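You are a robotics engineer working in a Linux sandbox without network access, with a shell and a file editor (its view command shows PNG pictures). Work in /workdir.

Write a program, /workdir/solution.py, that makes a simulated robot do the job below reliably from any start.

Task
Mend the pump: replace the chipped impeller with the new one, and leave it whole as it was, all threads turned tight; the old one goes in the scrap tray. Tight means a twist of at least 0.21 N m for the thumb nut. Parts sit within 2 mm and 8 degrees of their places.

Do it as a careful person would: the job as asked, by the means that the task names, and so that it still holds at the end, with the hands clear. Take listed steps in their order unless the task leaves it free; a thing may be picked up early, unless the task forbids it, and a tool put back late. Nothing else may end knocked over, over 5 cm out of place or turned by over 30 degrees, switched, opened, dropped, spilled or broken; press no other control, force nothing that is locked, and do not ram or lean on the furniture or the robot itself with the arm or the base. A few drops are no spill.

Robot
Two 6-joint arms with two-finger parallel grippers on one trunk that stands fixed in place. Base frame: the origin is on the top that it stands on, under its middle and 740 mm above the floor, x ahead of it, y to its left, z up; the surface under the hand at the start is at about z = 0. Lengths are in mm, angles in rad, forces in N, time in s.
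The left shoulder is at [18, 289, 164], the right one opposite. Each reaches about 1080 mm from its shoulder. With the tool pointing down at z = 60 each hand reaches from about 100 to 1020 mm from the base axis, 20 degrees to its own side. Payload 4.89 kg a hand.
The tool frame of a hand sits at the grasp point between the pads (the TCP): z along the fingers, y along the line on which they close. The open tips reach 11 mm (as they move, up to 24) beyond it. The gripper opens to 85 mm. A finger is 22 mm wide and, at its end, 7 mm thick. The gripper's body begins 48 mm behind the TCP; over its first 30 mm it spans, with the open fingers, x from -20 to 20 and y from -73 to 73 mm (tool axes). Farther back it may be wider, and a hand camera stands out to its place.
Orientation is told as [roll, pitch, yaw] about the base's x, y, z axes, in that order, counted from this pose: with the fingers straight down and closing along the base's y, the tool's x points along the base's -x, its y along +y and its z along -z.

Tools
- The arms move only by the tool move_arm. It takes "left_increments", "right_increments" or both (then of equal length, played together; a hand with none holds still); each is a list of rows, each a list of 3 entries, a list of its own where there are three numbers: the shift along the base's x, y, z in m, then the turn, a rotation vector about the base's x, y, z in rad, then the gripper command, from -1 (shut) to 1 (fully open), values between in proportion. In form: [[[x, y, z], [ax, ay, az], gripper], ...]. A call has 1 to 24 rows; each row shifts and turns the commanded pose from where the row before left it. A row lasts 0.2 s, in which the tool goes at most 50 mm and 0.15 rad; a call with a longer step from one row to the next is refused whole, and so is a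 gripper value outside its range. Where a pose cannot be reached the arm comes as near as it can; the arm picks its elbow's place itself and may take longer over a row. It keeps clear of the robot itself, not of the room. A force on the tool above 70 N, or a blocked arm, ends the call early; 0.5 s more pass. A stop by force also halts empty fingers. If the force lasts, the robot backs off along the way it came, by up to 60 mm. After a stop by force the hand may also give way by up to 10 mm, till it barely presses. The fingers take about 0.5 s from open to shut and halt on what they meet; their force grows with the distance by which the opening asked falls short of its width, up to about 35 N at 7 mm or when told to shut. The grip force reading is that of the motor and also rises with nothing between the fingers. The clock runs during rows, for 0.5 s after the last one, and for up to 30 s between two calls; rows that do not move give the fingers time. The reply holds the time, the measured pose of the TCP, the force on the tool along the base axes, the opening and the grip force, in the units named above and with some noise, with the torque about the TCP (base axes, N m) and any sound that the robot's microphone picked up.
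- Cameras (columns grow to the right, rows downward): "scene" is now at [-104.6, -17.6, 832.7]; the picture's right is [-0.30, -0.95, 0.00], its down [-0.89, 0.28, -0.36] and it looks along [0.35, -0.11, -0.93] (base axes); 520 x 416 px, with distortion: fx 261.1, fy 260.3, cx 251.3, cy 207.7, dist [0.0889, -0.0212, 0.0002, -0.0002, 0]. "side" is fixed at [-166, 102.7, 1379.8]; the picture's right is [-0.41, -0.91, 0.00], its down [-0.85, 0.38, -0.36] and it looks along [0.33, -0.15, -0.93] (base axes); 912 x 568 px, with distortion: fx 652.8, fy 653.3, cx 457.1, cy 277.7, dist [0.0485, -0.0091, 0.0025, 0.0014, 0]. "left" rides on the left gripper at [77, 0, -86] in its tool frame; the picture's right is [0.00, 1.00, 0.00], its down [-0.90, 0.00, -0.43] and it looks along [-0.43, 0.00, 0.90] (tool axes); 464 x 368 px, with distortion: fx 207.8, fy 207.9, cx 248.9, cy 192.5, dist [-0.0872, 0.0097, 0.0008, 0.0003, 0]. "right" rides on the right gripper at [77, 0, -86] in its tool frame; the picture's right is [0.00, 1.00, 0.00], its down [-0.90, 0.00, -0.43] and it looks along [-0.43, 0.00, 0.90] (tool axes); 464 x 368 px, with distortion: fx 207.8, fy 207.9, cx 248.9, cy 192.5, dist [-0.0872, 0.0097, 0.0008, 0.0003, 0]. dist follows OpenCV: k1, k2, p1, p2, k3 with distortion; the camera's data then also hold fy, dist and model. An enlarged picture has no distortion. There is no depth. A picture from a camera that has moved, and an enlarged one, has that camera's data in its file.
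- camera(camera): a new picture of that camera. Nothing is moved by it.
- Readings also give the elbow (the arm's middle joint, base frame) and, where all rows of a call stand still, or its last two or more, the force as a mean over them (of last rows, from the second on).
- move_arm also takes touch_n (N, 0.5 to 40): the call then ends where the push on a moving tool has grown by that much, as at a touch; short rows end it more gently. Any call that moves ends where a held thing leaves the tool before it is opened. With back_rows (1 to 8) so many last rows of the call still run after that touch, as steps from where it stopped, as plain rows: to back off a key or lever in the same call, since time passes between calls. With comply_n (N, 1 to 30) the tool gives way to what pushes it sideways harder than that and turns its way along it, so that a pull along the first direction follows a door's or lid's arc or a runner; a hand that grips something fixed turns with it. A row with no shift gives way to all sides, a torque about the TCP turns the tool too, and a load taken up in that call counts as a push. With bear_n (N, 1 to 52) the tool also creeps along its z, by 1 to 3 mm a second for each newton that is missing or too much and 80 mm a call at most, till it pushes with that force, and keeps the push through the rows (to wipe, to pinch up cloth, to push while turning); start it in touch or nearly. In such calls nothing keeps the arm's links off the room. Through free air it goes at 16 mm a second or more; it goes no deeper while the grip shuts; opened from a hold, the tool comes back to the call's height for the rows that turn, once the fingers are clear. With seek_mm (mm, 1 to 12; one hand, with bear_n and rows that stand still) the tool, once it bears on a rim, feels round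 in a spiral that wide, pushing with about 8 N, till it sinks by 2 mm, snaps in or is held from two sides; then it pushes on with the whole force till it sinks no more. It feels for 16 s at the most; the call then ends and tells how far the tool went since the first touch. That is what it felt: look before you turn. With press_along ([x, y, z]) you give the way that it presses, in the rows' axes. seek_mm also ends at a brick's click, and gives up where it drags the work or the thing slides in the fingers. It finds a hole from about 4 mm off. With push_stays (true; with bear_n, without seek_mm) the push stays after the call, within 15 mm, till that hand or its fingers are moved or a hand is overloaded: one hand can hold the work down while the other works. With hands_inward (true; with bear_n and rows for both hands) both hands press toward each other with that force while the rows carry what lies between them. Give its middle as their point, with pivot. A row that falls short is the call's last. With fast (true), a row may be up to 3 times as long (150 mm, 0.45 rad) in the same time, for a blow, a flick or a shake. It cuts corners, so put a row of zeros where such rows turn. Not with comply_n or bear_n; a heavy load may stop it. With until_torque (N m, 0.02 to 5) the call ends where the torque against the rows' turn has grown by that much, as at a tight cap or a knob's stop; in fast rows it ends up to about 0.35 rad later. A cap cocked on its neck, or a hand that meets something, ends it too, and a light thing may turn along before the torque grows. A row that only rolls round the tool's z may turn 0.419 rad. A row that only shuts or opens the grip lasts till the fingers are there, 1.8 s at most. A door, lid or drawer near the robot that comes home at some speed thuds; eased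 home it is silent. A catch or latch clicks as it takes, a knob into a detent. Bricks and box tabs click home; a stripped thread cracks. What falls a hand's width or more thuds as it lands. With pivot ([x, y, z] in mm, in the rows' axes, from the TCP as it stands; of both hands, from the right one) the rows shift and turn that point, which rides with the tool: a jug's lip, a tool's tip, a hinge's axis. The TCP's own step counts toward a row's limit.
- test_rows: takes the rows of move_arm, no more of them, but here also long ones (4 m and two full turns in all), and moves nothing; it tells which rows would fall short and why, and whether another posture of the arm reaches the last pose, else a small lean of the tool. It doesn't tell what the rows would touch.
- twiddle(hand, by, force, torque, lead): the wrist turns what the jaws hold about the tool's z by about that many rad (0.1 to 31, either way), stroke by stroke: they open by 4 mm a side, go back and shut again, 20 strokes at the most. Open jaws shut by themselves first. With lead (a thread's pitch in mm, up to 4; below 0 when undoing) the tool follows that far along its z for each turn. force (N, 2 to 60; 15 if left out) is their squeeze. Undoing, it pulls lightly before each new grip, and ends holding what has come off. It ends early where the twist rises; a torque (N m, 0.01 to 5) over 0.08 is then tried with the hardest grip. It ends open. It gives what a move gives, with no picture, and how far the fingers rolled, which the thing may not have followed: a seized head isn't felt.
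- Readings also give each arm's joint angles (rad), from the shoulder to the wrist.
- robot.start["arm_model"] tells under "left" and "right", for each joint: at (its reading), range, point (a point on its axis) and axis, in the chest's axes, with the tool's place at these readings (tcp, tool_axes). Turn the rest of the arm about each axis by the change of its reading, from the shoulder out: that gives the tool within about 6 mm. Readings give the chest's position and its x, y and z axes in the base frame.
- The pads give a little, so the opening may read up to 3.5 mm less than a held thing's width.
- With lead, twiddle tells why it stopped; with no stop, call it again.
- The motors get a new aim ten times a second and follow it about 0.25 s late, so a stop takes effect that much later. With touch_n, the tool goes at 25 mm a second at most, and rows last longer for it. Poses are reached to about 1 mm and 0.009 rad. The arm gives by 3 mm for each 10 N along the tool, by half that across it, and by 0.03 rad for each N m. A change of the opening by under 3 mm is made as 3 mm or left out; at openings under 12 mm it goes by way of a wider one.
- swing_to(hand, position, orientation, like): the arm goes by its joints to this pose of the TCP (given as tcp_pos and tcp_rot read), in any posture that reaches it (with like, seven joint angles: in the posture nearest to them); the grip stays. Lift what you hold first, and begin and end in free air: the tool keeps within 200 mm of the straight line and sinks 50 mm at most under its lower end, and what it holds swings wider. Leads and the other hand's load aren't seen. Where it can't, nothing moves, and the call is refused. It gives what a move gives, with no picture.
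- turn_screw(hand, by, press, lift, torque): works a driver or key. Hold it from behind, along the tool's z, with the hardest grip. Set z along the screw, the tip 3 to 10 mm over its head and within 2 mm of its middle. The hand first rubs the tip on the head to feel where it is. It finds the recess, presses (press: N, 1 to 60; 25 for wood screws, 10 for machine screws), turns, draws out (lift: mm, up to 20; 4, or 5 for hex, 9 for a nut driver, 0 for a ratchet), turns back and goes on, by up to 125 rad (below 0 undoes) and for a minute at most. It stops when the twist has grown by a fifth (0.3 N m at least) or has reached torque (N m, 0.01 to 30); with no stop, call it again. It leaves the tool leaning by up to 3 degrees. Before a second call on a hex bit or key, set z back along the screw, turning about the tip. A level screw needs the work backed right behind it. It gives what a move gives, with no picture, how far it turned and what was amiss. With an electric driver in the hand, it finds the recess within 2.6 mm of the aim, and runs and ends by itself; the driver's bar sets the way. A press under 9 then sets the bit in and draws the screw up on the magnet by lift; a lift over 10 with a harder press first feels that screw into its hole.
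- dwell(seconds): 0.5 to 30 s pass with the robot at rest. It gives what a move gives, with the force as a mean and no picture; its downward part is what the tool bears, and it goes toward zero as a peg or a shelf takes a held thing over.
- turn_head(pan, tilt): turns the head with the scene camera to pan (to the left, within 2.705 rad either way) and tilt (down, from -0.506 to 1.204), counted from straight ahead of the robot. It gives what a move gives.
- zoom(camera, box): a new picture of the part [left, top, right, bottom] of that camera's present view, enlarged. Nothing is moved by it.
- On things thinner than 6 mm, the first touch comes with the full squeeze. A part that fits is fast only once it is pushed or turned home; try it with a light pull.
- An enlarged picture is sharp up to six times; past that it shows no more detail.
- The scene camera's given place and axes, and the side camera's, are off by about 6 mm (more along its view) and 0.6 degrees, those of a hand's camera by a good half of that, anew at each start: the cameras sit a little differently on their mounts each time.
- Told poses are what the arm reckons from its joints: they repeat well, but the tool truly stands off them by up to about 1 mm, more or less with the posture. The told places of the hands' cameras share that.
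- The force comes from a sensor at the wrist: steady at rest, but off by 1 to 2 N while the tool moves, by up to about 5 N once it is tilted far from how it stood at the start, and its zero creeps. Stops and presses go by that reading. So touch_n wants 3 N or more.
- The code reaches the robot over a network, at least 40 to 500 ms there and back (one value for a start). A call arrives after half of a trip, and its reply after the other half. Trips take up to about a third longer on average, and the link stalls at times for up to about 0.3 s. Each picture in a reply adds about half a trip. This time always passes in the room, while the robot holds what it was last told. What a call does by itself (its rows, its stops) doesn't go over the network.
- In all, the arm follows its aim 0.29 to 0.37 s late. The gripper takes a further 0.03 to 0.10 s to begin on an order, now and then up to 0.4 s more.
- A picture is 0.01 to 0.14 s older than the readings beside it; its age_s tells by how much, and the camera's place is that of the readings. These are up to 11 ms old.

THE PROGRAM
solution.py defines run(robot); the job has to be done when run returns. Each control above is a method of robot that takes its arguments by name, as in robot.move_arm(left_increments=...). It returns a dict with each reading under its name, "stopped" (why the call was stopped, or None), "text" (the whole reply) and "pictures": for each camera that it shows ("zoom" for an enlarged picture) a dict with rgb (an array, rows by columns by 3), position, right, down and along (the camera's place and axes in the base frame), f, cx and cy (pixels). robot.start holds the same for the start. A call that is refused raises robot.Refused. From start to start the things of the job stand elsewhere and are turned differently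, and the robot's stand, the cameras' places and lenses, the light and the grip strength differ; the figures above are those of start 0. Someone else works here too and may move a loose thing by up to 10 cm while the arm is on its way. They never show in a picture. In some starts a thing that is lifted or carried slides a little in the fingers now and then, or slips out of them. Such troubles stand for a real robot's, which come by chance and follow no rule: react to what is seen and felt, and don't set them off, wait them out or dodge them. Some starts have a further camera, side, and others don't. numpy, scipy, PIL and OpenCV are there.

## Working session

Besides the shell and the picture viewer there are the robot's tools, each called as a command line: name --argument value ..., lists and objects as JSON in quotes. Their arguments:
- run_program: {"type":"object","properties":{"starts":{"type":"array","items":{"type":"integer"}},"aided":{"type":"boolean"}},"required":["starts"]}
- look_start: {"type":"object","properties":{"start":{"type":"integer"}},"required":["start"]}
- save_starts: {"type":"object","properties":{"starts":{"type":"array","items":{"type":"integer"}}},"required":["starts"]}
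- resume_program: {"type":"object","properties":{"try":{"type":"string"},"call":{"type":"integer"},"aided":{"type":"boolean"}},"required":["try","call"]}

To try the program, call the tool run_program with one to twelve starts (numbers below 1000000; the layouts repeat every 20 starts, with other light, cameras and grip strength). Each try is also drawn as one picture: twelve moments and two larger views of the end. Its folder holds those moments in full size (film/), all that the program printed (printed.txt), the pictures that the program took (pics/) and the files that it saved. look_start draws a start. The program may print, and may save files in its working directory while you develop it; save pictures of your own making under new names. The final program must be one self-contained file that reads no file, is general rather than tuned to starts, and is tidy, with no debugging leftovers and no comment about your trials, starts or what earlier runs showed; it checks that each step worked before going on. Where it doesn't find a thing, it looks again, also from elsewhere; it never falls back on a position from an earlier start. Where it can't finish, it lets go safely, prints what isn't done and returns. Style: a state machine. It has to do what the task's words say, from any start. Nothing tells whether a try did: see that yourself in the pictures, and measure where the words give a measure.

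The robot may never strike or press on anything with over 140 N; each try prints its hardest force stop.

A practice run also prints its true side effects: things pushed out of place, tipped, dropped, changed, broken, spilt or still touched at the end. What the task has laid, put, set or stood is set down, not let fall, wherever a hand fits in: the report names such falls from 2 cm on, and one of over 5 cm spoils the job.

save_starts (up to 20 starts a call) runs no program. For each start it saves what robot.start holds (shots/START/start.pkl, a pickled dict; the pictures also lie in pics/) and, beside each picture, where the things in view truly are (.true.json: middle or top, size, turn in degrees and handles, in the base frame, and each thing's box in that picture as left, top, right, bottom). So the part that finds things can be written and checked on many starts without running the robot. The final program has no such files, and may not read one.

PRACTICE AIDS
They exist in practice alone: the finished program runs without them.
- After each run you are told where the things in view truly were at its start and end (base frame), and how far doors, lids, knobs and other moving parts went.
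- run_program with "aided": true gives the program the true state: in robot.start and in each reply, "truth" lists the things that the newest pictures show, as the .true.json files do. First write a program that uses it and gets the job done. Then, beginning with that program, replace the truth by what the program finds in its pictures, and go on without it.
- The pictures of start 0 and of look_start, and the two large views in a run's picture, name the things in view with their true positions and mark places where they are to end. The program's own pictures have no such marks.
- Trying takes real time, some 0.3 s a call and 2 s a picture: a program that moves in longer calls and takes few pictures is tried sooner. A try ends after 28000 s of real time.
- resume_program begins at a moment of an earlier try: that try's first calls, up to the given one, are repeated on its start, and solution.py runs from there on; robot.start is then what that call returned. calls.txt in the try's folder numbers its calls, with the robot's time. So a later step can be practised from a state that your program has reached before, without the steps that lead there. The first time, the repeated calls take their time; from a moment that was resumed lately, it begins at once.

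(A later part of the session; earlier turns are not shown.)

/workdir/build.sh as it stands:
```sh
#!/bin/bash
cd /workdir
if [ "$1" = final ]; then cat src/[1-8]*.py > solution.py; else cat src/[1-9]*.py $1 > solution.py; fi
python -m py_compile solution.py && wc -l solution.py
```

```bash
cd /workdir && cat src/40_hand.py src/50_eye.py
```

```text
# ---------------------------------------------------------------------------
# An arm
# ---------------------------------------------------------------------------

FULL_OPENING = 85.0
MOST_ROWS = 24
WRIST = (0, 0, -242)  # the wrist's middle in the tool frame
UPPER_ARM, FOREARM, WRIST_LINK, WRIST_ASIDE = 425, 392, 100, 133
ROLL_LIMIT = 2.85


class Trouble(Exception):
    """A step did not go as it should."""


class Hand:
    """One arm. Rows add to the commanded pose, which is followed here as the aim."""

    def __init__(self, robot, side):
        self.robot, self.side = robot, side
        self.base = np.add(robot.start["chest position"], robot.start["arm_model"][side]["point"][0])
        self.read(robot.start)
        self.aim, self.opening = self.pose, FULL_OPENING

    def read(self, reply):
        turn = Rotation.from_euler("xyz", reply[f"{self.side}_tcp_rot"]).as_rotvec()
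        self.pose = frame(reply[f"{self.side}_tcp_pos"], turn) @ DOWN
        self.width = reply[f"{self.side}_gripper_width"]
        self.stopped = reply["stopped"] or ""

    @property
    def holding(self):
        return self.opening == 0 and self.width > 4

    def heading_at(self, pose):
        x, y = apply(pose, WRIST)[:2] - self.base[:2]
        aside = math.asin(min(1, WRIST_ASIDE / math.hypot(x, y)))
        return math.atan2(y, x) + (aside if self.side == "left" else -aside)

    def roll_at(self, pose):
        """The angle of the last joint at a pose."""
        heading = self.heading_at(pose)
        zero = np.cross(pose[:3, 2], (math.sin(heading), -math.cos(heading), 0))
        return math.atan2(-zero @ pose[:3, 1], zero @ pose[:3, 0])

    def joints_at(self, pose):
        """Where the elbow, the forearm's end and the wrist's two bends would be."""
        ahead, aside, upward = frame(turn=(0, 0, self.heading_at(pose)))[:3, :3].T
        wrist, link = apply(pose, WRIST), np.cross(pose[:3, 2], aside)
        bend = wrist - WRIST_LINK * link / np.linalg.norm(link)
        out, up = (bend - self.base) @ ahead, (bend - self.base) @ upward
        span = math.hypot(out, up)
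        fold = np.clip((UPPER_ARM ** 2 + span ** 2 - FOREARM ** 2) / (2 * UPPER_ARM * span), -1, 1)
        lean = math.atan2(out, up) - math.acos(fold)
        elbow = self.base + UPPER_ARM * (math.sin(lean) * ahead + math.cos(lean) * upward)
        return np.array([elbow, self.base + out * ahead + up * upward, bend, wrist])

    def rolled(self, pose, roll):
        return pose @ frame(turn=(0, 0, roll - self.roll_at(pose)))

    def path(self, start, end, count):
        """Poses along a straight line, turning the way round that the last joint allows."""
        lean = Rotation.align_vectors([end[:3, 2]], [start[:3, 2]])[0].as_rotvec()
        first, last, poses = self.roll_at(start), self.roll_at(end), []
        for share in np.linspace(0, 1, count + 1):
            pose = frame(turn=share * lean) @ start
            pose[:3, 3] = start[:3, 3] + share * (end - start)[:3, 3]
            poses.append(self.rolled(pose, first + share * (last - first)))
        return poses

    def rows(self, start, end, pace, swing):
        shift = (end - start)[:3, 3]
        count = 1 + int(max(np.linalg.norm(shift) / pace, abs(self.roll_at(end) - self.roll_at(start)) / 2))
        while True:
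            poses = self.path(start, end, count)
            turns = [turn_of(b @ inverse(a)) for a, b in zip(poses, poses[1:])]
            if np.linalg.norm(turns, axis=1).max() <= swing:
                return [self.row(shift / count, turn) for turn in turns]
            count += 1

    def row(self, shift=(0, 0, 0), turn=(0, 0, 0)):
        return [[float(v) / 1000 for v in shift], [float(v) for v in turn],
                float(2 * self.opening / FULL_OPENING - 1)]

    def play(self, rows, **options):
        for first in range(0, len(rows), MOST_ROWS):
            part = {f"{self.side}_increments": rows[first:first + MOST_ROWS]}
            self.read(self.robot.move_arm(**part, **options))
            if self.stopped:
                break

    def move(self, pose, pace=45, swing=0.14, rest=0, **options):
        """Goes to a pose at so many mm and rad a row; tells whether nothing stopped it."""
        start = self.aim
        self.play(self.rows(start, pose, pace, swing) + [self.row()] * rest, **options)
        self.aim = pose
        if self.stopped and "touch_n" in options:
            way = pose[:3, 3] - start[:3, 3]
            self.aim = frame(way * ((self.pose - pose)[:3, 3] @ way) / max(way @ way, 1e-9)) @ pose
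        elif self.stopped:
            self.aim = self.pose
        return not self.stopped

    def fly(self, pose):
        """Moves through free air, where the readings also keep the aim true."""
        for _ in range(2):
            if not self.move(pose, swing=0.35, rest=1, fast=True):
                raise Trouble(self.stopped)
            if is_near(self.aim, self.pose, 3, 0.025):
                return self.trim(0.25)
            self.aim = self.pose
        raise Trouble("the arm falls short of where it is sent")

    def trim(self, share):
        """Draws the aim towards the measured pose, which is only right while nothing pushes."""
        error = inverse(self.aim) @ self.pose
        self.aim = self.aim @ frame(share * error[:3, 3], share * turn_of(error))

    def feel(self, pose, pace=2.5, force=3):
        """Creeps towards a pose; tells whether it met something."""
        return not self.move(pose, pace, touch_n=force)

    def press(self, force, rows, **options):
        self.play([self.row()] * rows, bear_n=force, press_along=[0, 0, -1], **options)
        self.aim = self.pose

    def grip(self, opening):
        self.opening = min(opening, FULL_OPENING)
        self.play([self.row()])

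    def reaches(self, *poses):
        rows = [row for start, end in zip((self.aim, *poses), poses) for row in self.rows(start, end, 1000, 2)]
        reply = self.robot.test_rows(**{f"{self.side}_increments": rows})
        return "fall short" not in reply["text"]


class Eye:
    """A hand's camera, with the correction for how it really sits on its mount."""

    def __init__(self, hand):
        self.hand, self.correction = hand, np.eye(4)
        self.lens = hand.robot.start["pictures"][hand.side]
        self.mount = inverse(hand.pose) @ told_pose(self.lens)

    def view(self, picture, things):
        return View(picture, self.correction, [(finger_solids(self.hand.width), self.hand.pose), *things])

    def wide(self, things=()):
        return self.view(self.hand.robot.camera(camera=self.hand.side)["pictures"][self.hand.side], things)

    def zoom(self, point, radius, things=()):
        x, y, z = apply(inverse(self.hand.pose @ self.mount @ self.correction), point)
        size = np.array(self.lens["rgb"].shape[1::-1])
        half = size * np.clip(self.lens["f"] * radius / z / size[1], 1 / 12, 1 / 2)
        middle = np.array([self.lens["cx"], self.lens["cy"]]) + self.lens["f"] * np.array([x, y]) / z
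        middle = np.clip(middle, half, size - half)
        box = [int(v) for v in (*(middle - half), *(middle + half))]
        return self.view(self.hand.robot.zoom(camera=self.hand.side, box=box)["pictures"]["zoom"], things)
```

```bash
cd /workdir && cat src/60_job.py
```

```text
# ---------------------------------------------------------------------------
# The job
# ---------------------------------------------------------------------------

CRUISE = 195  # a height of the TCP that clears the pump with any part in the fingers
LEVELS = (CRUISE, 280, 370)
BENCH_MIDDLE = (290, 0)
PAD = 15  # how far beyond the TCP the pads hold a part
PAD_SPOTS = [(0, PAD), (4, 18), (-4, 18), (7, 20), (-7, 20), (8.5, 21), (-8.5, 21)]  # out to the pads' corners
PLAY = 10  # how much wider than a part the fingers open, at the least
ROOMY = 8  # the clearance that the hand should have
LINK_RADIUS = 60
STRETCH = UPPER_ARM + FOREARM - 8
ELBOW_ROOM = 105  # how far the elbow may stand out towards the wall beside it
MOST_LEAN = 1.25  # of the tool
LEAD = 1.0  # of the nuts' thread
STROKE_RISE = LEAD * ROLL_LIMIT / math.pi
NUT_GRIP, NUT_WIDTH = NUT.grips[0][0] + PAD, NUT.grips[0][1]
TIGHT = 0.3  # N m
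MOST_ATTEMPTS = 16  # at one step
VIEWPOINTS = [tool_at((260, 30), 400, 0), tool_at((320, 200), 370, 0), tool_at((340, -110), 400, 0),
              tool_at((200, -60), 400, math.pi / 2), tool_at((330, 60), 400, math.pi)]
EIGHTHS = [k * math.pi / 4 for k in (0, 1, -1, 2, -2, 3, -3, 4)]
PITCHES = sorted(np.arange(-24, 25) / 8, key=abs)

# How far a part may be from its guess (shifts, turns) when it stands, is on its seat, or is held.
STANDING_SPREAD = (5, 5, 0.05, 0.001, 0.001, 0.2)
SEATED_SPREAD = (0.1, 0.3, 5, 0.01, 0.01, 0.2)
HELD_SPREAD = (5, 5, 3, 0.002, 0.1, 0.1)


class State(Enum):
    SURVEY = auto()
    CALIBRATE = auto()
    LOCATE = auto()
    GRASP = auto()
    UNSCREW = auto()
    LIFT = auto()
    SET_DOWN = auto()
    SEAT = auto()
    TIGHTEN = auto()
    GAUGE = auto()
    ADVANCE = auto()
    RECOVER = auto()
    LEAVE = auto()
    END = auto()


@dataclass
class Way:
    """A pose for the hand, the pose from which it comes in, and how wide its fingers are then."""
    pose: np.ndarray
    approach: np.ndarray
    width: float = FULL_OPENING
    play: float = PLAY

    @property
    def opening(self):
        return min(self.width + self.play, FULL_OPENING)

    @property
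    def stops(self):
        """Poses that must be in reach, the last one with a margin."""
        return at_least(self.approach, CRUISE), self.approach, raised(self.pose, -8)


def lean_of(tool):
    return math.pi - tilt_of(tool)


def above_bench(tool, opening):
    corners = np.vstack([solid.corners for solid in finger_solids(opening) + HAND_CAMERA])
    return lean_of(tool) <= MOST_LEAN and apply(tool, corners)[:, 2].min() > 1.5


class Job:
    """The state machine: each state is the method of its name, and returns the next state."""

    def __init__(self, robot):
        self.robot = robot
        self.hand, self.idle_hand = Hand(robot, "right"), Hand(robot, "left")
        self.eye = Eye(self.hand)
        self.body = [(MAST, frame()), (ARM_FOOT, standing(self.hand.base)), (IDLE_ARM, standing(self.idle_hand.base))]
        self.pump = self.tray = self.leaflet = self.wood = None
        self.first_views, self.failed_grasps = {}, []
        self.held = None  # the pose of the part in the tool frame
        self.held_true = False  # whether it is held well enough to be fitted
        nuts = [Part(f"{side} thumb nut", NUT, frame((0, y, NUT_SEAT))) for side, y in zip(("right", "left"), STUDS)]
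        cover = Part("cover", COVER, frame((0, 0, COVER_SEAT)))
        strainer = Part("strainer", STRAINER, frame((0, 0, STRAINER_SEAT)))
        old = Part("chipped impeller", OLD_IMPELLER, frame((0, 0, IMPELLER_SEAT)))
        new = Part("new impeller", NEW_IMPELLER, old.seat, Place.BENCH)
        self.parts = [*nuts, cover, strainer, old, new]
        self.steps = ([(part, Place.BENCH) for part in (new, *nuts, cover, strainer)] + [(old, Place.TRAY)]
                      + [(part, Place.PUMP) for part in (new, strainer, cover, *nuts)])
        self.attempts = 0

    def run(self):
        state = State.SURVEY
        while state is not State.END:
            try:
                state = getattr(self, state.name.lower())()
            except (Trouble, self.robot.Refused) as trouble:
                print(f"{state.name}: {trouble}")
                self.attempts += 1
                state = State.END if state is State.LEAVE else State.RECOVER
            if self.attempts > MOST_ATTEMPTS and state in (State.RECOVER, State.LOCATE):
                state = State.LEAVE
        for part, goal in self.steps:
            print(f"Not done: the {part.name} is still to be put {goal.value}.")

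    @property
    def part(self):
        return self.steps[0][0] if self.steps else None

    @property
    def goal(self):
        return self.steps[0][1]

    # --- Moving about -------------------------------------------------------

    def other_parts(self):
        return [(part.kind.solids, part.pose) for part in self.parts if part is not self.part and part.pose is not None]

    def things(self):
        """All that is known to stand about, but for the present part, as (solids, pose)."""
        things = [(PUMP_BODY, self.pump), (ROOM_WALLS, self.pump), (TRAY_WALLS, self.tray), (LEAFLET_TENT, self.leaflet)]
        return [thing for thing in things if thing[1] is not None] + self.other_parts()

    def arm_room(self, pose):
        """How far the arm at a pose is from things, from the bench and from its full stretch."""
        joints, shoulder = self.hand.joints_at(pose), self.hand.base
        links = np.vstack([np.linspace(a, b, 6) for a, b in zip(joints, joints[1:])])
        return min(distances(links, self.things()).min() - LINK_RADIUS, links[:, 2].min() - LINK_RADIUS - 10,
                   STRETCH - np.linalg.norm(joints[1] - shoulder), ELBOW_ROOM + joints[0, 1] - shoulder[1])

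    def room_at(self, pose, opening):
        """The clearance of hand and arm at a pose."""
        room = self.arm_room(pose)
        if room > 0:
            room = min(room, clearance([(finger_solids(opening) + HAND_CAMERA, pose)], self.things() + self.body))
        return room

    def room_along(self, way):
        """The least clearance on a way, counted up to what is roomy."""
        room = ROOMY * all(abs(self.hand.roll_at(pose)) < ROLL_LIMIT + 0.15 for pose in way.stops)
        for pose in (way.pose, (way.pose + way.approach) / 2, *np.linspace(*way.stops[:2], 4)):
            room = min(room, self.room_at(pose, way.opening)) if room > 1 else room
        return room

    def choose(self, ways):
        """The first of these ways that is roomy and in reach, else the least cramped, else None."""
        cramped = []
        for way in ways:
            room = self.room_along(way)
            if room == ROOMY and self.hand.reaches(*way.stops):
                return way
            if 1 < room < ROOMY:
                cramped.append((round(room), way))
        cramped.sort(key=lambda option: -option[0])
        return next((way for _, way in cramped if self.hand.reaches(*way.stops)), None)

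    def route_to(self, pose):
        """The lowest clear route to above a pose: straight across, or else by the middle of the bench."""
        hand, opening = self.hand, max(self.hand.opening, self.hand.width)
        for detour, level in product((False, True), LEVELS if self.pump is not None else ()):
            start, end = at_least(hand.aim, level), at_least(pose, level)
            stops = [frame((*BENCH_MIDDLE, level), turn_of(side)) for side in (start, end) if detour]
            route = [start, *stops, end]
            steps = (step for leg in pairwise(route) for step in hand.path(*leg, 12)[1:-1])
            if all(self.room_at(step, opening) > 0 for step in steps) and hand.reaches(*route):
                return route
        return [at_least(hand.aim, LEVELS[-1]), at_least(pose, LEVELS[-1])]

    def travel(self, pose):
        """Up, across and down to a pose."""
        for waypoint in (*self.route_to(pose), pose):
            if not is_near(self.hand.aim, waypoint, 1.2, 0.012):
                self.hand.fly(waypoint)

    def rise(self):
        """Up to the cruising height, on a slant where the robot itself is in the way."""
        hand = self.hand
        if hand.aim[2, 3] < CRUISE - 1:
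            tops = [standing(aside) @ at_least(hand.aim, CRUISE) for aside in product((0, 20, -20), repeat=2)]
            hand.fly(next(filter(hand.reaches, tops), tops[0]))

    def visit(self, poses):
        """Goes to the first of these poses that is open to the hand; tells whether there is one."""
        way = self.choose(Way(pose, pose) for pose in poses)
        if way:
            self.travel(way.pose)
        return bool(way)

    def hover_over(self, spot, away_from=()):
        """Brings the camera to a clear view of a spot, unlike the earlier views; tells whether it could."""
        poses = [leaning(standing(spot), yaw, pitch, CRUISE / math.cos(pitch))
                 for pitch in (0, -0.25, 0.25, -0.5, 0.5) for yaw in np.roll(EIGHTHS, -(self.attempts // 2))]
        marks = spot + patch((-10, 10), (-10, 10), 0, 3)

        def flaws(pose):
            eye = (pose @ self.eye.mount)[:3, 3]
            hidden = hidden_by(WHOLE_PUMP, self.pump, marks, eye).sum() if spot[2] < IMPELLER_SEAT else 0
            return hidden + 10 * sum(apart(eye, view.eye) < 120 for view in away_from)

        return self.visit(sorted(poses, key=flaws))

    # --- Looking ------------------------------------------------------------

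    def overview(self, number):
        """A wide view of the bench with its colours; tray and leaflet are found anew in it."""
        self.travel(VIEWPOINTS[number])
        view = self.eye.wide(self.body)
        self.first_views.setdefault(number, view)
        if self.wood is None:
            self.wood = np.median(view.tone[:view.size[1] // 2].reshape(-1, 3), axis=0)
        masks = colour_masks(view, self.wood)
        leaflet, tray = find_large(view, masks, LEAFLET_LOOKS, 0.7), find_large(view, masks, TRAY_LOOKS, 1.6)
        self.leaflet = self.leaflet if leaflet is None else leaflet
        self.tray = self.tray if tray is None else tray
        view.blockers += [] if self.leaflet is None else [(LEAFLET_TENT, self.leaflet)]
        return view, masks

    def find_tray(self):
        """Finds the tray anew, since someone may have moved it."""
        before = self.tray
        self.hover_over(before[:3, 3])
        view = self.eye.wide([(self.part.kind.solids, self.hand.pose @ self.held)] if self.hand.holding else [])
        tray = find_large(view, colour_masks(view, self.wood), TRAY_LOOKS, 1.6)
        self.tray = before if tray is None else tray
        for number in range(len(VIEWPOINTS)):
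            if self.tray is before:
                self.overview(number)
        if self.tray is before:
            raise Trouble("cannot find the scrap tray")

    def floor_at(self, spot):
        for pose, extent, floor in ((self.tray, (60, 50), TRAY_FLOOR), (self.pump, (55, 80), PLATE_TOP)):
            if np.all(np.abs(apply(inverse(pose), spot)[:2]) < extent):
                return floor
        return 0

    def place_of(self, pose):
        spot, seat = pose[:3, 3], (self.pump @ self.part.seat)[:3, 3]
        if tilt_of(pose) > 0.1:
            return Place.ASTRAY
        if apart(spot, seat) < 2.5 and abs(spot[2] - seat[2]) < self.part.kind.entry + 3:
            return Place.PUMP
        if spot[2] > self.floor_at(spot) + 3:
            return Place.ASTRAY
        return {0: Place.BENCH, TRAY_FLOOR: Place.TRAY, PLATE_TOP: Place.ASTRAY}[self.floor_at(spot)]

    def likely_spots(self):
        """Where the middle of the part may be: where it was left, then wherever wide views show its like."""
        part, kind, evidence = self.part, self.part.kind, []
        if part.place is Place.LIFTED:
            lost, seat = kind.middle(part.pose), kind.middle(raised(self.pump @ part.seat, kind.entry / 2))
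            below = kind.middle(standing(lost, self.floor_at(lost)))
            if apart(lost, seat) < 30:
                yield seat
            elif self.is_open(below):
                yield below
        elif part.pose is not None:
            yield kind.middle(part.pose)
        near = np.arange(-90, 91, 4)
        spots = apply(self.pump, np.vstack([grid(np.arange(-280, 400, 4), np.arange(-640, 641, 4), [kind.height / 2]),
                                            grid(near, near, np.arange(30, 135, 12))]))
        for number, count in enumerate((0, 0, 2, 0, 6)):
            view, masks = self.overview(number)
            view.blockers += self.other_parts()
            changed, on_pump = view.changed_since(self.first_views[number]), view.outline(PUMP_BODY, self.pump)
            weight = np.where(changed, 1, 0.4) * np.where(ndimage.binary_dilation(on_pump, iterations=2), 0.4, 1)
            evidence.append((view, (masks[kind.colour] & masks["edged"]) * weight))
            yield from islice(find_small(evidence, spots[self.is_open(spots)], 0.7 * min(kind.radius, 36)), count)

    def is_open(self, spots):
        """Whether the middle of a loose part can be there."""
        return distances(np.atleast_2d(spots), self.things()) > 2

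    def has_colour(self, view, pose):
        covered = view.outline(self.part.kind.solids, pose)
        return np.sum(colour_masks(view, self.wood)[self.part.kind.colour] & covered) > 0.25 * np.sum(covered)

    def sight(self, spot, least_share):
        """The part's pose if one picture from here shows it upright about this spot, else None."""
        part, kind = self.part, self.part.kind
        seat, turned = self.pump @ part.seat, 0 if part.pose is None else yaw_of(part.pose)
        if apart(spot, seat[:3, 3]) < 10 and spot[2] > seat[2, 3]:
            view = self.eye.zoom(apply(seat, (0, 0, 15)), kind.radius + 15)
            guesses = [raised(seat, rise) for rise in range(0, 16, 3)]
            pose, proof = recognise(view, kind.solids, guesses, SEATED_SPREAD, 0)
            if pose[2, 3] < seat[2, 3] + 3:
                pose[2, 3] = seat[2, 3]
        else:
            view = self.eye.zoom(spot, kind.radius + 25, self.things())
            yaws = turned + np.arange(-kind.period / 2, kind.period / 2 + 1e-6, 2.5 / kind.radius)
            guesses = [standing(spot, self.floor_at(spot), yaw) for yaw in yaws]
            guesses += [raised(guess, kind.height) @ DOWN for guess in guesses if not kind.period]
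            pose, proof = recognise(view, kind.solids, guesses, STANDING_SPREAD, 14)
            if tilt_of(pose) > 1 or not self.is_open(kind.middle(pose)):
                return None
        if proof.share < least_share or not self.has_colour(view, pose):
            return None
        return pose if kind.period else pose @ frame(turn=(0, 0, turned - yaw_of(pose)))

    def examine(self, spot):
        """The part's pose if pictures from here and from another side show it lying about this spot, else None."""
        kind = self.part.kind
        views = [self.eye.zoom(spot, kind.radius + 30, self.things())]
< truncated lines 310-365 >
...or old in self.failed_grasps[-3:])

        for pitch, (height, width), yaw, (across, along) in product(pitches, grips, yaws, holds):
            tool = leaning(pose @ frame((0, 0, height)), yaw, pitch, along) @ frame((across, 0, 0))
            if above_bench(tool, width) and is_new(tool) and gap(tool, width + 4) > 0 and gap(tool, width + PLAY) > 2:
                yield Way(tool, backed(tool, 30), width, PLAY + 6 * (part.place is Place.BENCH))

    def end_grasps(self):
        """Ways to take a part that lies on its side by its two ends."""
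        kind, pose = self.part.kind, self.part.pose
        if abs(tilt_of(pose) - math.pi / 2) < 0.46:
            for pitch, yaw, (across, along) in product(PITCHES, (-math.pi / 2, math.pi / 2), PAD_SPOTS):
                tool = leaning(frame(kind.middle(pose)), heading_of(pose) + yaw, pitch, along) @ frame((across, 0, 0))
                span = 2 * np.abs(points_of([(kind.solids, inverse(tool) @ pose)])[:, 1]).max()
                if above_bench(tool, kind.height):
                    yield Way(tool, backed(tool, 30), kind.height, PLAY + span - kind.height)

    def reach_nut(self, roll):
        hand, nut = self.hand, self.part
        pose = hand.rolled(tool_at((self.pump @ nut.seat)[:3, 3], nut.pose[2, 3] + NUT_GRIP, 0), roll)
        hand.opening = NUT_WIDTH + PLAY
        self.travel(raised(pose, 16))
        if hand.feel(pose, pace=4, force=4):
            raise Trouble(f"the fingers met something on the way to the {nut.name}")
        return pose

    def stroke(self, pose, roll, **options):
        return self.hand.move(self.hand.rolled(pose, roll), swing=0.41, **options)

    def wind_back(self, pose, roll):
        self.hand.grip(NUT_WIDTH + PLAY)
        self.hand.trim(0.5)
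        self.stroke(pose, roll)
        self.hand.trim(0.25)

    def free_spots(self):
        """Places on the bench with room for the part and for the arm, and near the pump; the best first."""
        spots = grid(np.arange(120, 481, 25), np.arange(-200, 426, 25), [4.0])
        room = distances(spots, self.things() + self.body) - self.part.kind.radius
        ease = np.array([min(self.arm_room(tool_at(spot, z, 0)) for z in (30, CRUISE)) for spot in spots])
        cost = (np.linalg.norm(spots - self.pump[:3, 3], axis=1)
                + 10 * np.maximum(45 - room, 0) + 4 * np.maximum(80 - ease, 0))
        return [spots[k] for k in np.argsort(cost) if min(room[k], ease[k]) > 15][:2 * MOST_ATTEMPTS]

    def landings(self, spots):
        """Ways to set the held part on one of these spots: to stand, or else to lie handy for a better grasp."""
        kind, held = self.part.kind, self.held

        def tilt_left(tool):
            tilt = tilt_of(tool @ held)
            return tilt if tilt < kind.steady else max(tilt, 1.8)

        def handy(pose):
            grasp = leaning(frame(kind.middle(pose)), heading_of(pose), 0.6, PAD)
            return self.room_along(Way(grasp, backed(grasp, 30), kind.grips[0][1])) == ROOMY

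        tools = sorted((leaning(frame(), 0, pitch, PAD) for pitch in PITCHES), key=tilt_left)
        upright = frame(turn=(0, 0, -yaw_of(inverse(held)))) @ inverse(held)
        for anyhow, tool in product((False, True), (upright, *tools)):
            tool = resting(kind.solids, tool @ held, 0) @ inverse(held)
            if above_bench(tool, self.hand.width):
                for spot, yaw in product(spots, EIGHTHS):
                    pose = standing(spot, self.floor_at(spot), yaw) @ tool
                    if anyhow or tilt_left(tool) < kind.steady or handy(pose @ held):
                        yield Way(pose, raised(pose, 55), self.hand.width)

    def let_go(self):
        hand = self.hand
        if not hand.holding:
            raise Trouble(f"the {self.part.name} slipped out of the fingers")
        self.part.pose, self.part.put = hand.pose @ self.held, True
        self.part.place = self.place_of(self.part.pose)
        hand.grip(hand.width + PLAY)
        self.rise()

    # --- States -------------------------------------------------------------

    def survey(self):
        """Swings the idle arm away and finds the pump, the tray and the leaflet."""
        idle = self.idle_hand
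        for bearing in (0.5, 1.3, 2.1):
            pose = idle.rolled(standing(idle.base, 0, bearing) @ tool_at((430, 0), 560, 0), 0)
            if idle.aim[2, 3] < 550 or idle.heading_at(pose) > idle.heading_at(idle.aim) + 0.1:
                idle.fly(pose)
        self.pump = None
        for number in np.roll(range(len(VIEWPOINTS)), -self.attempts):
            view, masks = self.overview(number)
            if self.leaflet is not None and self.tray is not None:
                self.pump = find_large(view, masks, PUMP_LOOKS, 1.6)
                if self.pump is not None:
                    return State.CALIBRATE
        raise Trouble("cannot find all of pump, tray and leaflet")

    def calibrate(self):
        """Views of the pump from several sides give its pose and the camera's true place together."""
        views = []
        for yaw in (math.pi, math.pi / 2, 0):
            if not self.visit(self.pump @ tool_at((0, 0), 175, yaw + more) for more in (0, 0.5, -0.5)):
                raise Trouble("the hand cannot get over the pump")
            views.append(self.eye.zoom(apply(self.pump, (0, 0, 80)), 70))

        def sights(values):
            for view in views:
                view.pose = view.told @ frame(values[:3], values[3:6])
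                yield view, WHOLE_PUMP, rough @ standing(values[6:8], 0, values[8])

        guesses = [self.pump @ frame(turn=(0, 0, yaw)) for yaw in np.linspace(-0.08, 0.08, 5)]
        apparent = [recognise(view, WHOLE_PUMP, guesses, (5, 5, 5, 0.01, 0.01, 0.1), 16)[0] for view in views[::2]]
        rough = standing(np.mean([apply(pose, (0, 0, 90)) for pose in apparent], axis=0), 0, yaw_of(apparent[1]))
        values, proof = fit_edges(sights, (4, 4, 5, 0.01, 0.01, 0.01, 3, 3, 0.03), (7, 5, 3, 2, 1.2, 0.7, 0.7))
        if proof.share < 0.6:
            raise Trouble("the close views do not show the pump as expected")
        self.eye.correction = frame(values[:3], values[3:6])
        self.pump = rough @ standing(values[6:8], 0, values[8])
        for part in self.parts:
            if part.place is Place.PUMP:
                part.pose = self.pump @ part.seat
        return State.LOCATE

    def locate(self):
        """Finds the part of the present step, and decides from its place what it needs next."""
        part = self.part
        self.hand.opening = FULL_OPENING
        if part.place is Place.TRAY:
            self.find_tray()
        for spot in filter(self.hover_over, self.likely_spots()):
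            pose = self.sight(spot, 0.72)
            pose = self.examine(spot) if pose is None else pose
            if pose is not None:
                break
        else:
            raise Trouble(f"cannot find the {part.name}")
        part.pose, part.place = pose, self.place_of(pose)
        if part.place is self.goal is Place.BENCH or part.put and part.place is self.goal is Place.TRAY:
            return State.ADVANCE
        if part.put and part.place is self.goal:
            return State.TIGHTEN if part.kind is NUT else State.GAUGE
        self.attempts += 1
        return State.UNSCREW if part.kind is NUT and part.place is Place.PUMP else State.GRASP

    def grasp(self):
        hand, part = self.hand, self.part
        way = self.choose(self.grasps()) or self.choose(self.end_grasps())
        if not way:
            raise Trouble(f"there is no way to take the {part.name}")
        pose, hand.opening = way.pose, way.opening
        self.travel(way.approach)
        if part.place is Place.BENCH:
            now = self.sight(part.kind.middle(part.pose), 0.55)
            if now is None:
                raise Trouble(f"the {part.name} is no longer where it was")
            pose = frame((now - part.pose)[:3, 3]) @ pose
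            part.pose = now
            hand.fly(backed(pose, 26))
        self.failed_grasps.append(pose)
        if hand.feel(pose, pace=4, force=4):
            raise Trouble(f"the fingers met something on the way to the {part.name}")
        self.close_on_part(way.width)
        self.failed_grasps.clear()
        self.held_true = part.place is not Place.ASTRAY and lean_of(pose) < 0.2
        return State.LIFT

    def unscrew(self):
        """Turns the nut by strokes of the wrist until a light pull lifts it."""
        hand = self.hand
        pose = self.reach_nut(ROLL_LIMIT)
        for _ in range(14):
            self.close_on_part(NUT_WIDTH)
            pose = raised(pose, STROKE_RISE)
            self.stroke(pose, -ROLL_LIMIT)
            if pose[2, 3] > NUT_SEAT + NUT_GRIP + NUT.rest - 1:
                if not hand.feel(raised(hand.aim, 6), pace=1.5, force=4):
                    self.held, self.held_true = tool_at((0, 0), NUT_GRIP, 0), True
                    return State.LIFT
                self.stroke(pose, -ROLL_LIMIT)
            self.wind_back(pose, ROLL_LIMIT)
        raise Trouble(f"the {self.part.name} does not come off")

    def lift(self):
        hand, part = self.hand, self.part
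        part.place, part.put = Place.LIFTED, False
        if not hand.move(backed(hand.aim, 28), pace=4) or not hand.holding:
            raise Trouble(f"the {part.name} did not come along")
        return State.SEAT if self.goal is Place.PUMP and self.held_true else State.SET_DOWN

    def set_down(self):
        hand, part = self.hand, self.part
        if self.goal is Place.TRAY and self.held_true:
            self.find_tray()
            spots = apply(self.tray, sorted(patch((-20, 20), (-12, 12), 0, 3), key=np.linalg.norm))
        else:
            spots = np.roll(self.free_spots(), 1 - self.attempts, axis=0)
        way, planned = self.choose(self.landings(spots)), self.held
        if not way:
            raise Trouble(f"there is no way to set the {part.name} down")
        self.travel(way.approach)
        if self.held_true and self.check_hold():
            points = wireframe(part.kind.solids)
            if np.linalg.norm(apply(self.held, points) - apply(planned, points), axis=1).mean() > 3:
                raise Trouble(f"the {part.name} has shifted in the fingers")
        if not hand.feel(raised(way.pose, -10), pace=3) or hand.pose[2, 3] > way.pose[2, 3] + 8:
            raise Trouble(f"the {part.name} did not touch down where it should")
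        self.let_go()
        return State.LOCATE

    def seat(self):
        """Lowers the part onto its seat, feeling round for the way in where it catches."""
        hand, part, kind = self.hand, self.part, self.part.kind
        seat = self.pump @ part.seat
        targets = [seat @ frame(turn=(0, 0, yaw)) for yaw in EIGHTHS if abs(wrap(yaw, kind.period or 1e-3)) < 0.01]
        targets = [target for target in targets if abs(hand.roll_at(target @ inverse(self.held))) < ROLL_LIMIT - 0.1]
        target = targets[0]
        if kind in (NUT, NEW_IMPELLER):
            target = min(targets, key=lambda target: abs(yaw_of(target @ inverse(self.held))))
        self.travel(raised(target, kind.entry + 22) @ inverse(self.held))
        self.held_true = self.check_hold() and lean_of(self.held) < 0.2
        if not self.held_true:
            return State.SET_DOWN
        pose = target @ inverse(self.held)
        hand.fly(raised(pose, kind.entry + 10))
        hand.feel(raised(pose, kind.rest - 4), pace=2)
        if hand.holding and hand.pose[2, 3] > pose[2, 3] + kind.rest + 2:
            hand.press(30 if kind is NEW_IMPELLER else 8, 6, seek_mm=3)
        if hand.pose[2, 3] > pose[2, 3] + (8 if kind is NEW_IMPELLER else kind.rest + 2.5):
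            self.held_true = self.attempts % 3 != 2
            raise Trouble(f"the {part.name} does not go onto its seat")
        self.let_go()
        return State.LOCATE

    def tighten(self):
        """Runs the nut down by strokes of the wrist, then turns it to its torque."""
        hand, nut = self.hand, self.part
        pose = self.reach_nut(-ROLL_LIMIT)
        for _ in range(12):
            self.close_on_part(NUT_WIDTH)
            pose = at_least(raised(pose, -STROKE_RISE), NUT_SEAT + NUT_GRIP - 2)
            if not self.stroke(pose, ROLL_LIMIT, until_torque=0.15):
                break
            self.wind_back(pose, -ROLL_LIMIT)
        else:
            nut.put = False
            raise Trouble(f"the {nut.name} does not take its thread")
        hand.grip(NUT_WIDTH + PLAY)
        hand.fly(hand.rolled(tool_at(pose[:3, 3], NUT_SEAT + NUT_GRIP, 0), 0))
        hand.read(self.robot.twiddle(hand=hand.side, by=1.5, force=30, torque=TIGHT, lead=LEAD))
        hand.aim = hand.pose
        if "torque asked" not in hand.stopped:
            raise Trouble(f"the {nut.name} did not reach its torque")
        self.rise()
        return State.GAUGE

    def gauge(self):
        """Touches the part's top to prove that it is fully down; the impeller is pressed home first."""
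        hand, part, kind = self.hand, self.part, self.part.kind
        opening = 28 if kind is STRAINER else 0
        pose = self.pump @ part.seat @ tool_at((0, 0), kind.height + fingertip(opening), 0)
        hand.grip(opening)
        self.travel(raised(pose, kind.entry + 6))
        if kind is NEW_IMPELLER and hand.feel(raised(pose, -4)):
            hand.press(50, 12)
            hand.move(raised(pose, kind.entry + 3), pace=5)
        touched = hand.feel(raised(pose, -4))
        proud = hand.pose[2, 3] - pose[2, 3]
        self.rise()
        if not touched or proud > 1.6:
            part.put = False
            raise Trouble(f"the {part.name} is {proud:.1f} mm off its seat")
        return State.ADVANCE

    def advance(self):
        self.steps.pop(0)
        self.attempts = 0
        return State.LOCATE if self.steps else State.LEAVE

    def recover(self):
        """After a trouble: tries again with the part if it is still held, or else gets clear and looks for it."""
        hand, part = self.hand, self.part
        if self.parts[0].pose is None:
            return State.SURVEY
        if part.place is Place.LIFTED and hand.holding:
            return State.LIFT
        if part.place is Place.LIFTED and hand.opening == 0:
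            part.pose = hand.pose @ self.held
        if hand.holding:
            hand.grip(hand.width + PLAY)
        if hand.aim[2, 3] < CRUISE - 30:
            hand.move(backed(hand.aim, 30), pace=8)
        self.rise()
        return State.LOCATE

    def leave(self):
        """Puts down what is still held, and takes the hand clear."""
        hand = self.hand
        if hand.holding and self.part.place is Place.LIFTED:
            self.travel(tool_at(self.free_spots()[0], CRUISE, 0))
            hand.feel(raised(hand.aim, -CRUISE), pace=4)
        if hand.holding:
            hand.grip(hand.width + PLAY)
        self.travel(VIEWPOINTS[0])
        return State.END


def run(robot):
    Job(robot).run()
```

```bash
cd /workdir && sed -n 300,372p src/60_job.py; cat src/90_dev.py; cat inj0.py; cat odd.py
```

```text
            if tilt_of(pose) > 1 or not self.is_open(kind.middle(pose)):
                return None
        if proof.share < least_share or not self.has_colour(view, pose):
            return None
        return pose if kind.period else pose @ frame(turn=(0, 0, turned - yaw_of(pose)))

    def examine(self, spot):
        """The part's pose if pictures from here and from another side show it lying about this spot, else None."""
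        kind = self.part.kind
        views = [self.eye.zoom(spot, kind.radius + 30, self.things())]
        self.hover_over(spot, away_from=views)
        views.append(self.eye.zoom(spot, kind.radius + 30, self.things()))
        masks = [colour_masks(view, self.wood)[kind.colour] for view in views]
        floors = [0, TRAY_FLOOR, PLATE_TOP] if spot[2] < 35 else []
        pose, proof = recognise_fallen(views, masks, kind, spot, floors)
        likely = self.is_open(kind.middle(pose)) and any(self.has_colour(view, pose) for view in views)
        return pose if likely and proof.share > 0.55 else None

    def check_hold(self):
        """Measures how the part now sits in the fingers; tells whether that could be seen."""
        kind, believed = self.part.kind, DOWN @ self.held
        view = self.eye.zoom(apply(self.hand.pose @ self.held, (0, 0, 15)), kind.radius + 12)
        view.pose, view.blockers = DOWN @ inverse(self.hand.pose) @ view.pose, [(finger_solids(self.hand.width), DOWN)]
        for pitches in ((0,), (0, -0.15, 0.15, -0.3, 0.3)):
            guesses = [frame((0, 0, -PAD), (0, pitch, 0)) @ raised(believed, PAD) @ frame(turn=(0, 0, spin))
                       for pitch in pitches for spin in ((0, -0.1, 0.1) if kind.period else (0,))]
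            pose, proof = recognise(view, kind.solids, guesses, HELD_SPREAD, 8)
            if proof.share > 0.7:
                break
        if proof.share < 0.5:
            return False
        if not kind.period:
            pose = pose @ frame(turn=(0, 0, turn_of(inverse(pose) @ believed)[2]))
        points = wireframe(kind.solids)
        moved = np.linalg.norm(view.pixels(apply(pose, points)) - view.pixels(apply(believed, points)), axis=1)
        if kind.period or moved.mean() > 0.6 * view.scale(believed[:3, 3]):
            self.held = inverse(DOWN) @ pose
        return True

    # --- Handling -----------------------------------------------------------

    def close_on_part(self, width):
        self.hand.grip(0)
        if abs(self.hand.width - width) > (6 if self.part.place is Place.ASTRAY else 3.5):
            raise Trouble(f"the fingers missed the {self.part.name}")
        self.held = inverse(self.hand.pose) @ self.part.pose
        self.held[1, 3] -= self.part.kind.middle(self.held)[1]

    def grasps(self):
        """Ways to take the part, those most along its axis first."""
        part, kind, pose = self.part, self.part.kind, self.part.pose
        pitches, grips, holds = PITCHES, kind.grips[:1], PAD_SPOTS[:1]
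        yaws = sorted(EIGHTHS, key=lambda yaw: abs(wrap(yaw + yaw_of(pose))) + 5 * abs(wrap(yaw, kind.period or 1e-3)))
        if part.place is Place.PUMP:
            pose, pitches = standing(pose[:3, 3], pose[2, 3], yaw_of(pose)), (0,)
        elif tilt_of(pose) > 0.1:
            level = math.atan2(pose[2, 1], pose[2, 0])
            yaws = [level + half + off for off in (0, 0.3, -0.3, 0.8, -0.8, 1.5) for half in (0, math.pi)]
            pitches, holds = sorted(PITCHES, key=lambda pitch: abs(pitch - 0.2)), PAD_SPOTS
            grips = kind.grips if tilt_of(pose) > 1 else grips

        def gap(tool, opening):
            return clearance([(finger_solids(opening), tool)], [(kind.solids, pose)])

        def is_new(tool):
            return not any(is_near(tool, old, 8, 0.2) for old in self.failed_grasps[-3:])

        for pitch, (height, width), yaw, (across, along) in product(pitches, grips, yaws, holds):
            tool = leaning(pose @ frame((0, 0, height)), yaw, pitch, along) @ frame((across, 0, 0))
            if above_bench(tool, width) and is_new(tool) and gap(tool, width + 4) > 0 and gap(tool, width + PLAY) > 2:
                yield Way(tool, backed(tool, 30), width, PLAY + 6 * (part.place is Place.BENCH))

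    def end_grasps(self):


# ======================= development only =======================
import pickle, time, random
np.set_printoptions(precision=1, suppress=True, linewidth=200)
LOG = open('log.txt', 'w'); REC = []; PICS = {}; INJECT = 0; SHAKE = 0
def log(*a): print(*a, file=LOG, flush=True)
def ps(P): return '[%.1f %.1f %.1f y%.1f t%.1f]' % (*P[:3, 3], math.degrees(yaw_of(P)), math.degrees(tilt_of(P)))
def short(): return JOB.part.name.replace('right ', '').replace('left ', '')
class Spy:
    def __init__(s, robot): s._r = robot; s.n = 0; s.start = robot.start; s.Refused = robot.Refused; s.t = 0; s.dropped = set()
    def inject(s, kw):
        rows = kw.get('right_increments')
        if not (INJECT and rows and JOB.hand.holding and JOB.part.place is Place.LIFTED and 'bear_n' not in kw and len(JOB.steps) not in s.dropped): return
        if random.random() > INJECT * (len(rows) + 5) * .2: return
        k = random.randrange(len(rows))
        if 'touch_n' in kw: k = min(k, 1)
        s.dropped.add(len(JOB.steps)); g = 2 * (JOB.hand.width + 12) / 85 - 1
        z = [[0, 0, 0], [0, 0, 0]]
        new = rows[:k] + [[*r[:2], g] for r in (rows[k:k + 3] if 'fast' in kw else [])]
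        if SHAKE and JOB.hand.aim[2, 3] > 190 and abs(rows[0][0][2]) < .002:
            a = random.choice((-1, 1)) * JOB.hand.aim[:3, 1] * random.uniform(.1, .25)
            new = rows[:k] + [[z[0], list(map(float, a)), q] for q in (-1, -1, g, g)] + [[*z, g]] * 3 + [[z[0], list(map(float, -a)), g]] * 4
        s._r.move_arm(right_increments=(new + [[*z, g]] * 2)[-24:], fast=True)
        s._r.move_arm(right_increments=[[[0, 0, .025], z[1], g]])
        r = dict(s._r.move_arm(right_increments=[[*z, -1]])); r['stopped'] = 'INJECTED slip'; log('INJECT', k, len(rows)); kw.pop('touch_n', None)
        JOB.hand.read(r); JOB.hand.aim = JOB.hand.pose
        raise Trouble('INJECTED slip of ' + JOB.part.name)
    def __getattr__(s, name):
        def call(**kw):
            s.n += 1
            if name == 'move_arm': s.inject(kw)
            r = getattr(s._r, name)(**kw)
            opts = {k: v for k, v in kw.items() if 'increments' not in k and k not in ('fast', 'press_along', 'camera', 'hand')}
            if 'right_tcp_pos' in r and name not in ('test_rows',):
                s.t = r['t']
                rest = [l for l in r['text'].split('\n') if not l.startswith(('left', 'right', 'chest', 'head', 't:')) and 'changed by as much' not in l]
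                log('   ', s.n, name[:4], 't%.0f' % r['t'], len(kw.get('right_increments', ())), opts or '', r['right_tcp_pos'], r['right_tcp_rot'], 'F', r['right_wrist_force'], 'Tz', r['right_wrist_torque'][2], 'w', r['right_gripper_width'], r['right_grip_force'], 'TOUCH' * ('changed by as much' in r['text']), ' | '.join(rest)[:300])
            elif name == 'test_rows':
                if 'fall short' in r['text']: log('   ', s.n, 'test', r['text'][:160].replace('\n', ' '))
            else:
                pic = dict(list(r['pictures'].values())[0]); s.truth = [t for t in r.get('truth') or [] if 'centre' in t]
                log('   ', s.n, name, *['%s y%.0f t%.0f;' % (t['centre'], t['yaw'], t['tilt']) for t in s.truth if short() in t['name']])
                pic['rgb'] = cv2.imencode('.png', np.asarray(pic['rgb'], np.uint8))[1].tobytes()
                PICS[s.n] = dict(pic=pic, kind=name, correction=JOB.eye.correction, tool=JOB.hand.pose, width=JOB.hand.width, part=JOB.part.name, pump=JOB.pump, truth=s.truth, wood=JOB.wood, tray=JOB.tray, leaflet=JOB.leaflet, poses=[p.pose for p in JOB.parts], held=JOB.held, base=JOB.hand.base)
            return r
        return call
def truth_text(pose):
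    T = [t for t in SPY.truth if short() in t['name']]
    if not T: return ''
    t = min(T, key=lambda t: np.linalg.norm(t['centre'] - pose[:3, 3]))
    return 'TRUE err %s y%.0f t%s' % (apply(pose, (0, 0, JOB.part.kind.height / 2)) - t['centre'], t['yaw'], t['tilt'])
_recognise, _fallen, _small, _choose = recognise, recognise_fallen, find_small, Job.choose
def recognise(view, solids, guesses, spread, search):
    t0 = time.process_time(); pose, proof = _recognise(view, solids, guesses, spread, search); held = spread is HELD_SPREAD
    world = JOB.hand.pose @ inverse(DOWN) @ pose if held else pose
    log('  HOLD' if held else '  SEE', SPY.n, short(), ps(pose), 'share %.2f' % proof.share, *(['from', ps(guesses[0])] * held), '%.0fs' % (time.process_time() - t0), truth_text(world) * (solids is not WHOLE_PUMP))
    REC.append(dict(f='held' if held else 'whole' if solids is WHOLE_PUMP else 'see', n=SPY.n, pose=pose, share=proof.share, guesses=guesses, spread=spread, search=search))
    return pose, proof
def recognise_fallen(views, masks, kind, spot, floors):
    t0 = time.process_time(); pose, proof = _fallen(views, masks, kind, spot, floors)
    log('  FALLEN', SPY.n, short(), ps(pose), 'share %.2f' % proof.share, 'spot', spot, '%.0fs' % (time.process_time() - t0), truth_text(pose))
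    REC.append(dict(f='fallen', n=SPY.n, ns=sorted(PICS)[-len(views):], pose=pose, share=proof.share, spot=spot, floors=floors))
    return pose, proof
def find_small(evidence, *a):
    REC.append(dict(f='small', n=SPY.n, ns=[n for n in sorted(PICS) if PICS[n]['kind'] == 'camera'][-len(evidence):]))
    for spot in _small(evidence, *a): log('  SPOT', spot); yield spot
def choose(self, *a):
    t0 = time.process_time(); r = _choose(self, *a)
    if r is None: log('  WAY none')
    elif time.process_time() - t0 > 2 or lean_of(r.pose) > .1: log('  WAY', ps(r.pose @ DOWN), '%.0fs' % (time.process_time() - t0))
    return r
Job.choose = choose
def traced(name):
    f = getattr(Job, name)
    def g(self):
        if name not in ('advance', 'recover', 'lift'): log(name.upper(), *((self.part.name, self.goal.name, self.part.place.name) if self.steps else ()), 'att', self.attempts, 't%.0f' % SPY.t)
        try: r = f(self)
        except (Trouble, SPY.Refused) as e:
            log('!!! TROUBLE', '@%d' % SPY.n, e); self.attempts += 8 * ('cannot find' in str(e) or 'no way' in str(e) or 'passed its limit' in str(e))
            raise Trouble(str(e).replace('; the commanded pose is now the measured one', ''))
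        if name == 'calibrate': log('  CAL', ps(self.pump), self.eye.correction[:3, 3], 1000 * turn_of(self.eye.correction))
        return r
    setattr(Job, name, g)
for st in State:
    if st is not State.END: traced(st.name.lower())
def run(robot):
    global JOB, SPY
    SPY = Spy(robot); JOB = Job(SPY)
    try: JOB.run()
    finally: pickle.dump((REC, PICS), open('rec.pkl', 'wb'))
_print = print
def print(*a, **k):
    if k or 'INJECTED' not in str(a[0]): _print(*a, **k)
INJECT = 0.15; SHAKE = 0
import sys,re,glob
# prints only the unusual lines of logs
for d in sys.argv[1:]:
    print('==',d); L=open(d+'/log.txt').read().split('\n'); st=''
    for l in L:
        if l and not l.startswith(' '): st=l
        m=re.search(r'share ([\d.]+)',l); e=re.search(r'TRUE err \[(.*?)\]',l)
        odd=(m and float(m[1])<.77) or (e and max(abs(float(v)) for v in e[1].split())>2) or re.match(r'!!!|  (WAY|FALLEN)',l) or (l.startswith('  SPOT') and 'BENCH BENCH att 0' not in st)
        if odd: print(re.sub(r' +',' ',l).replace('TRUE err','e').replace('share ','s')[:150], '<'+st.split()[0][:6]+' '+st.split()[-1]+'>' if l is not st else '')
```

```bash
cd /workdir && ./build.sh && ls runs | tail -5
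```

```text
1589 solution.py
024_start23
024_start28
024_start36
024_start37
025_start37
```

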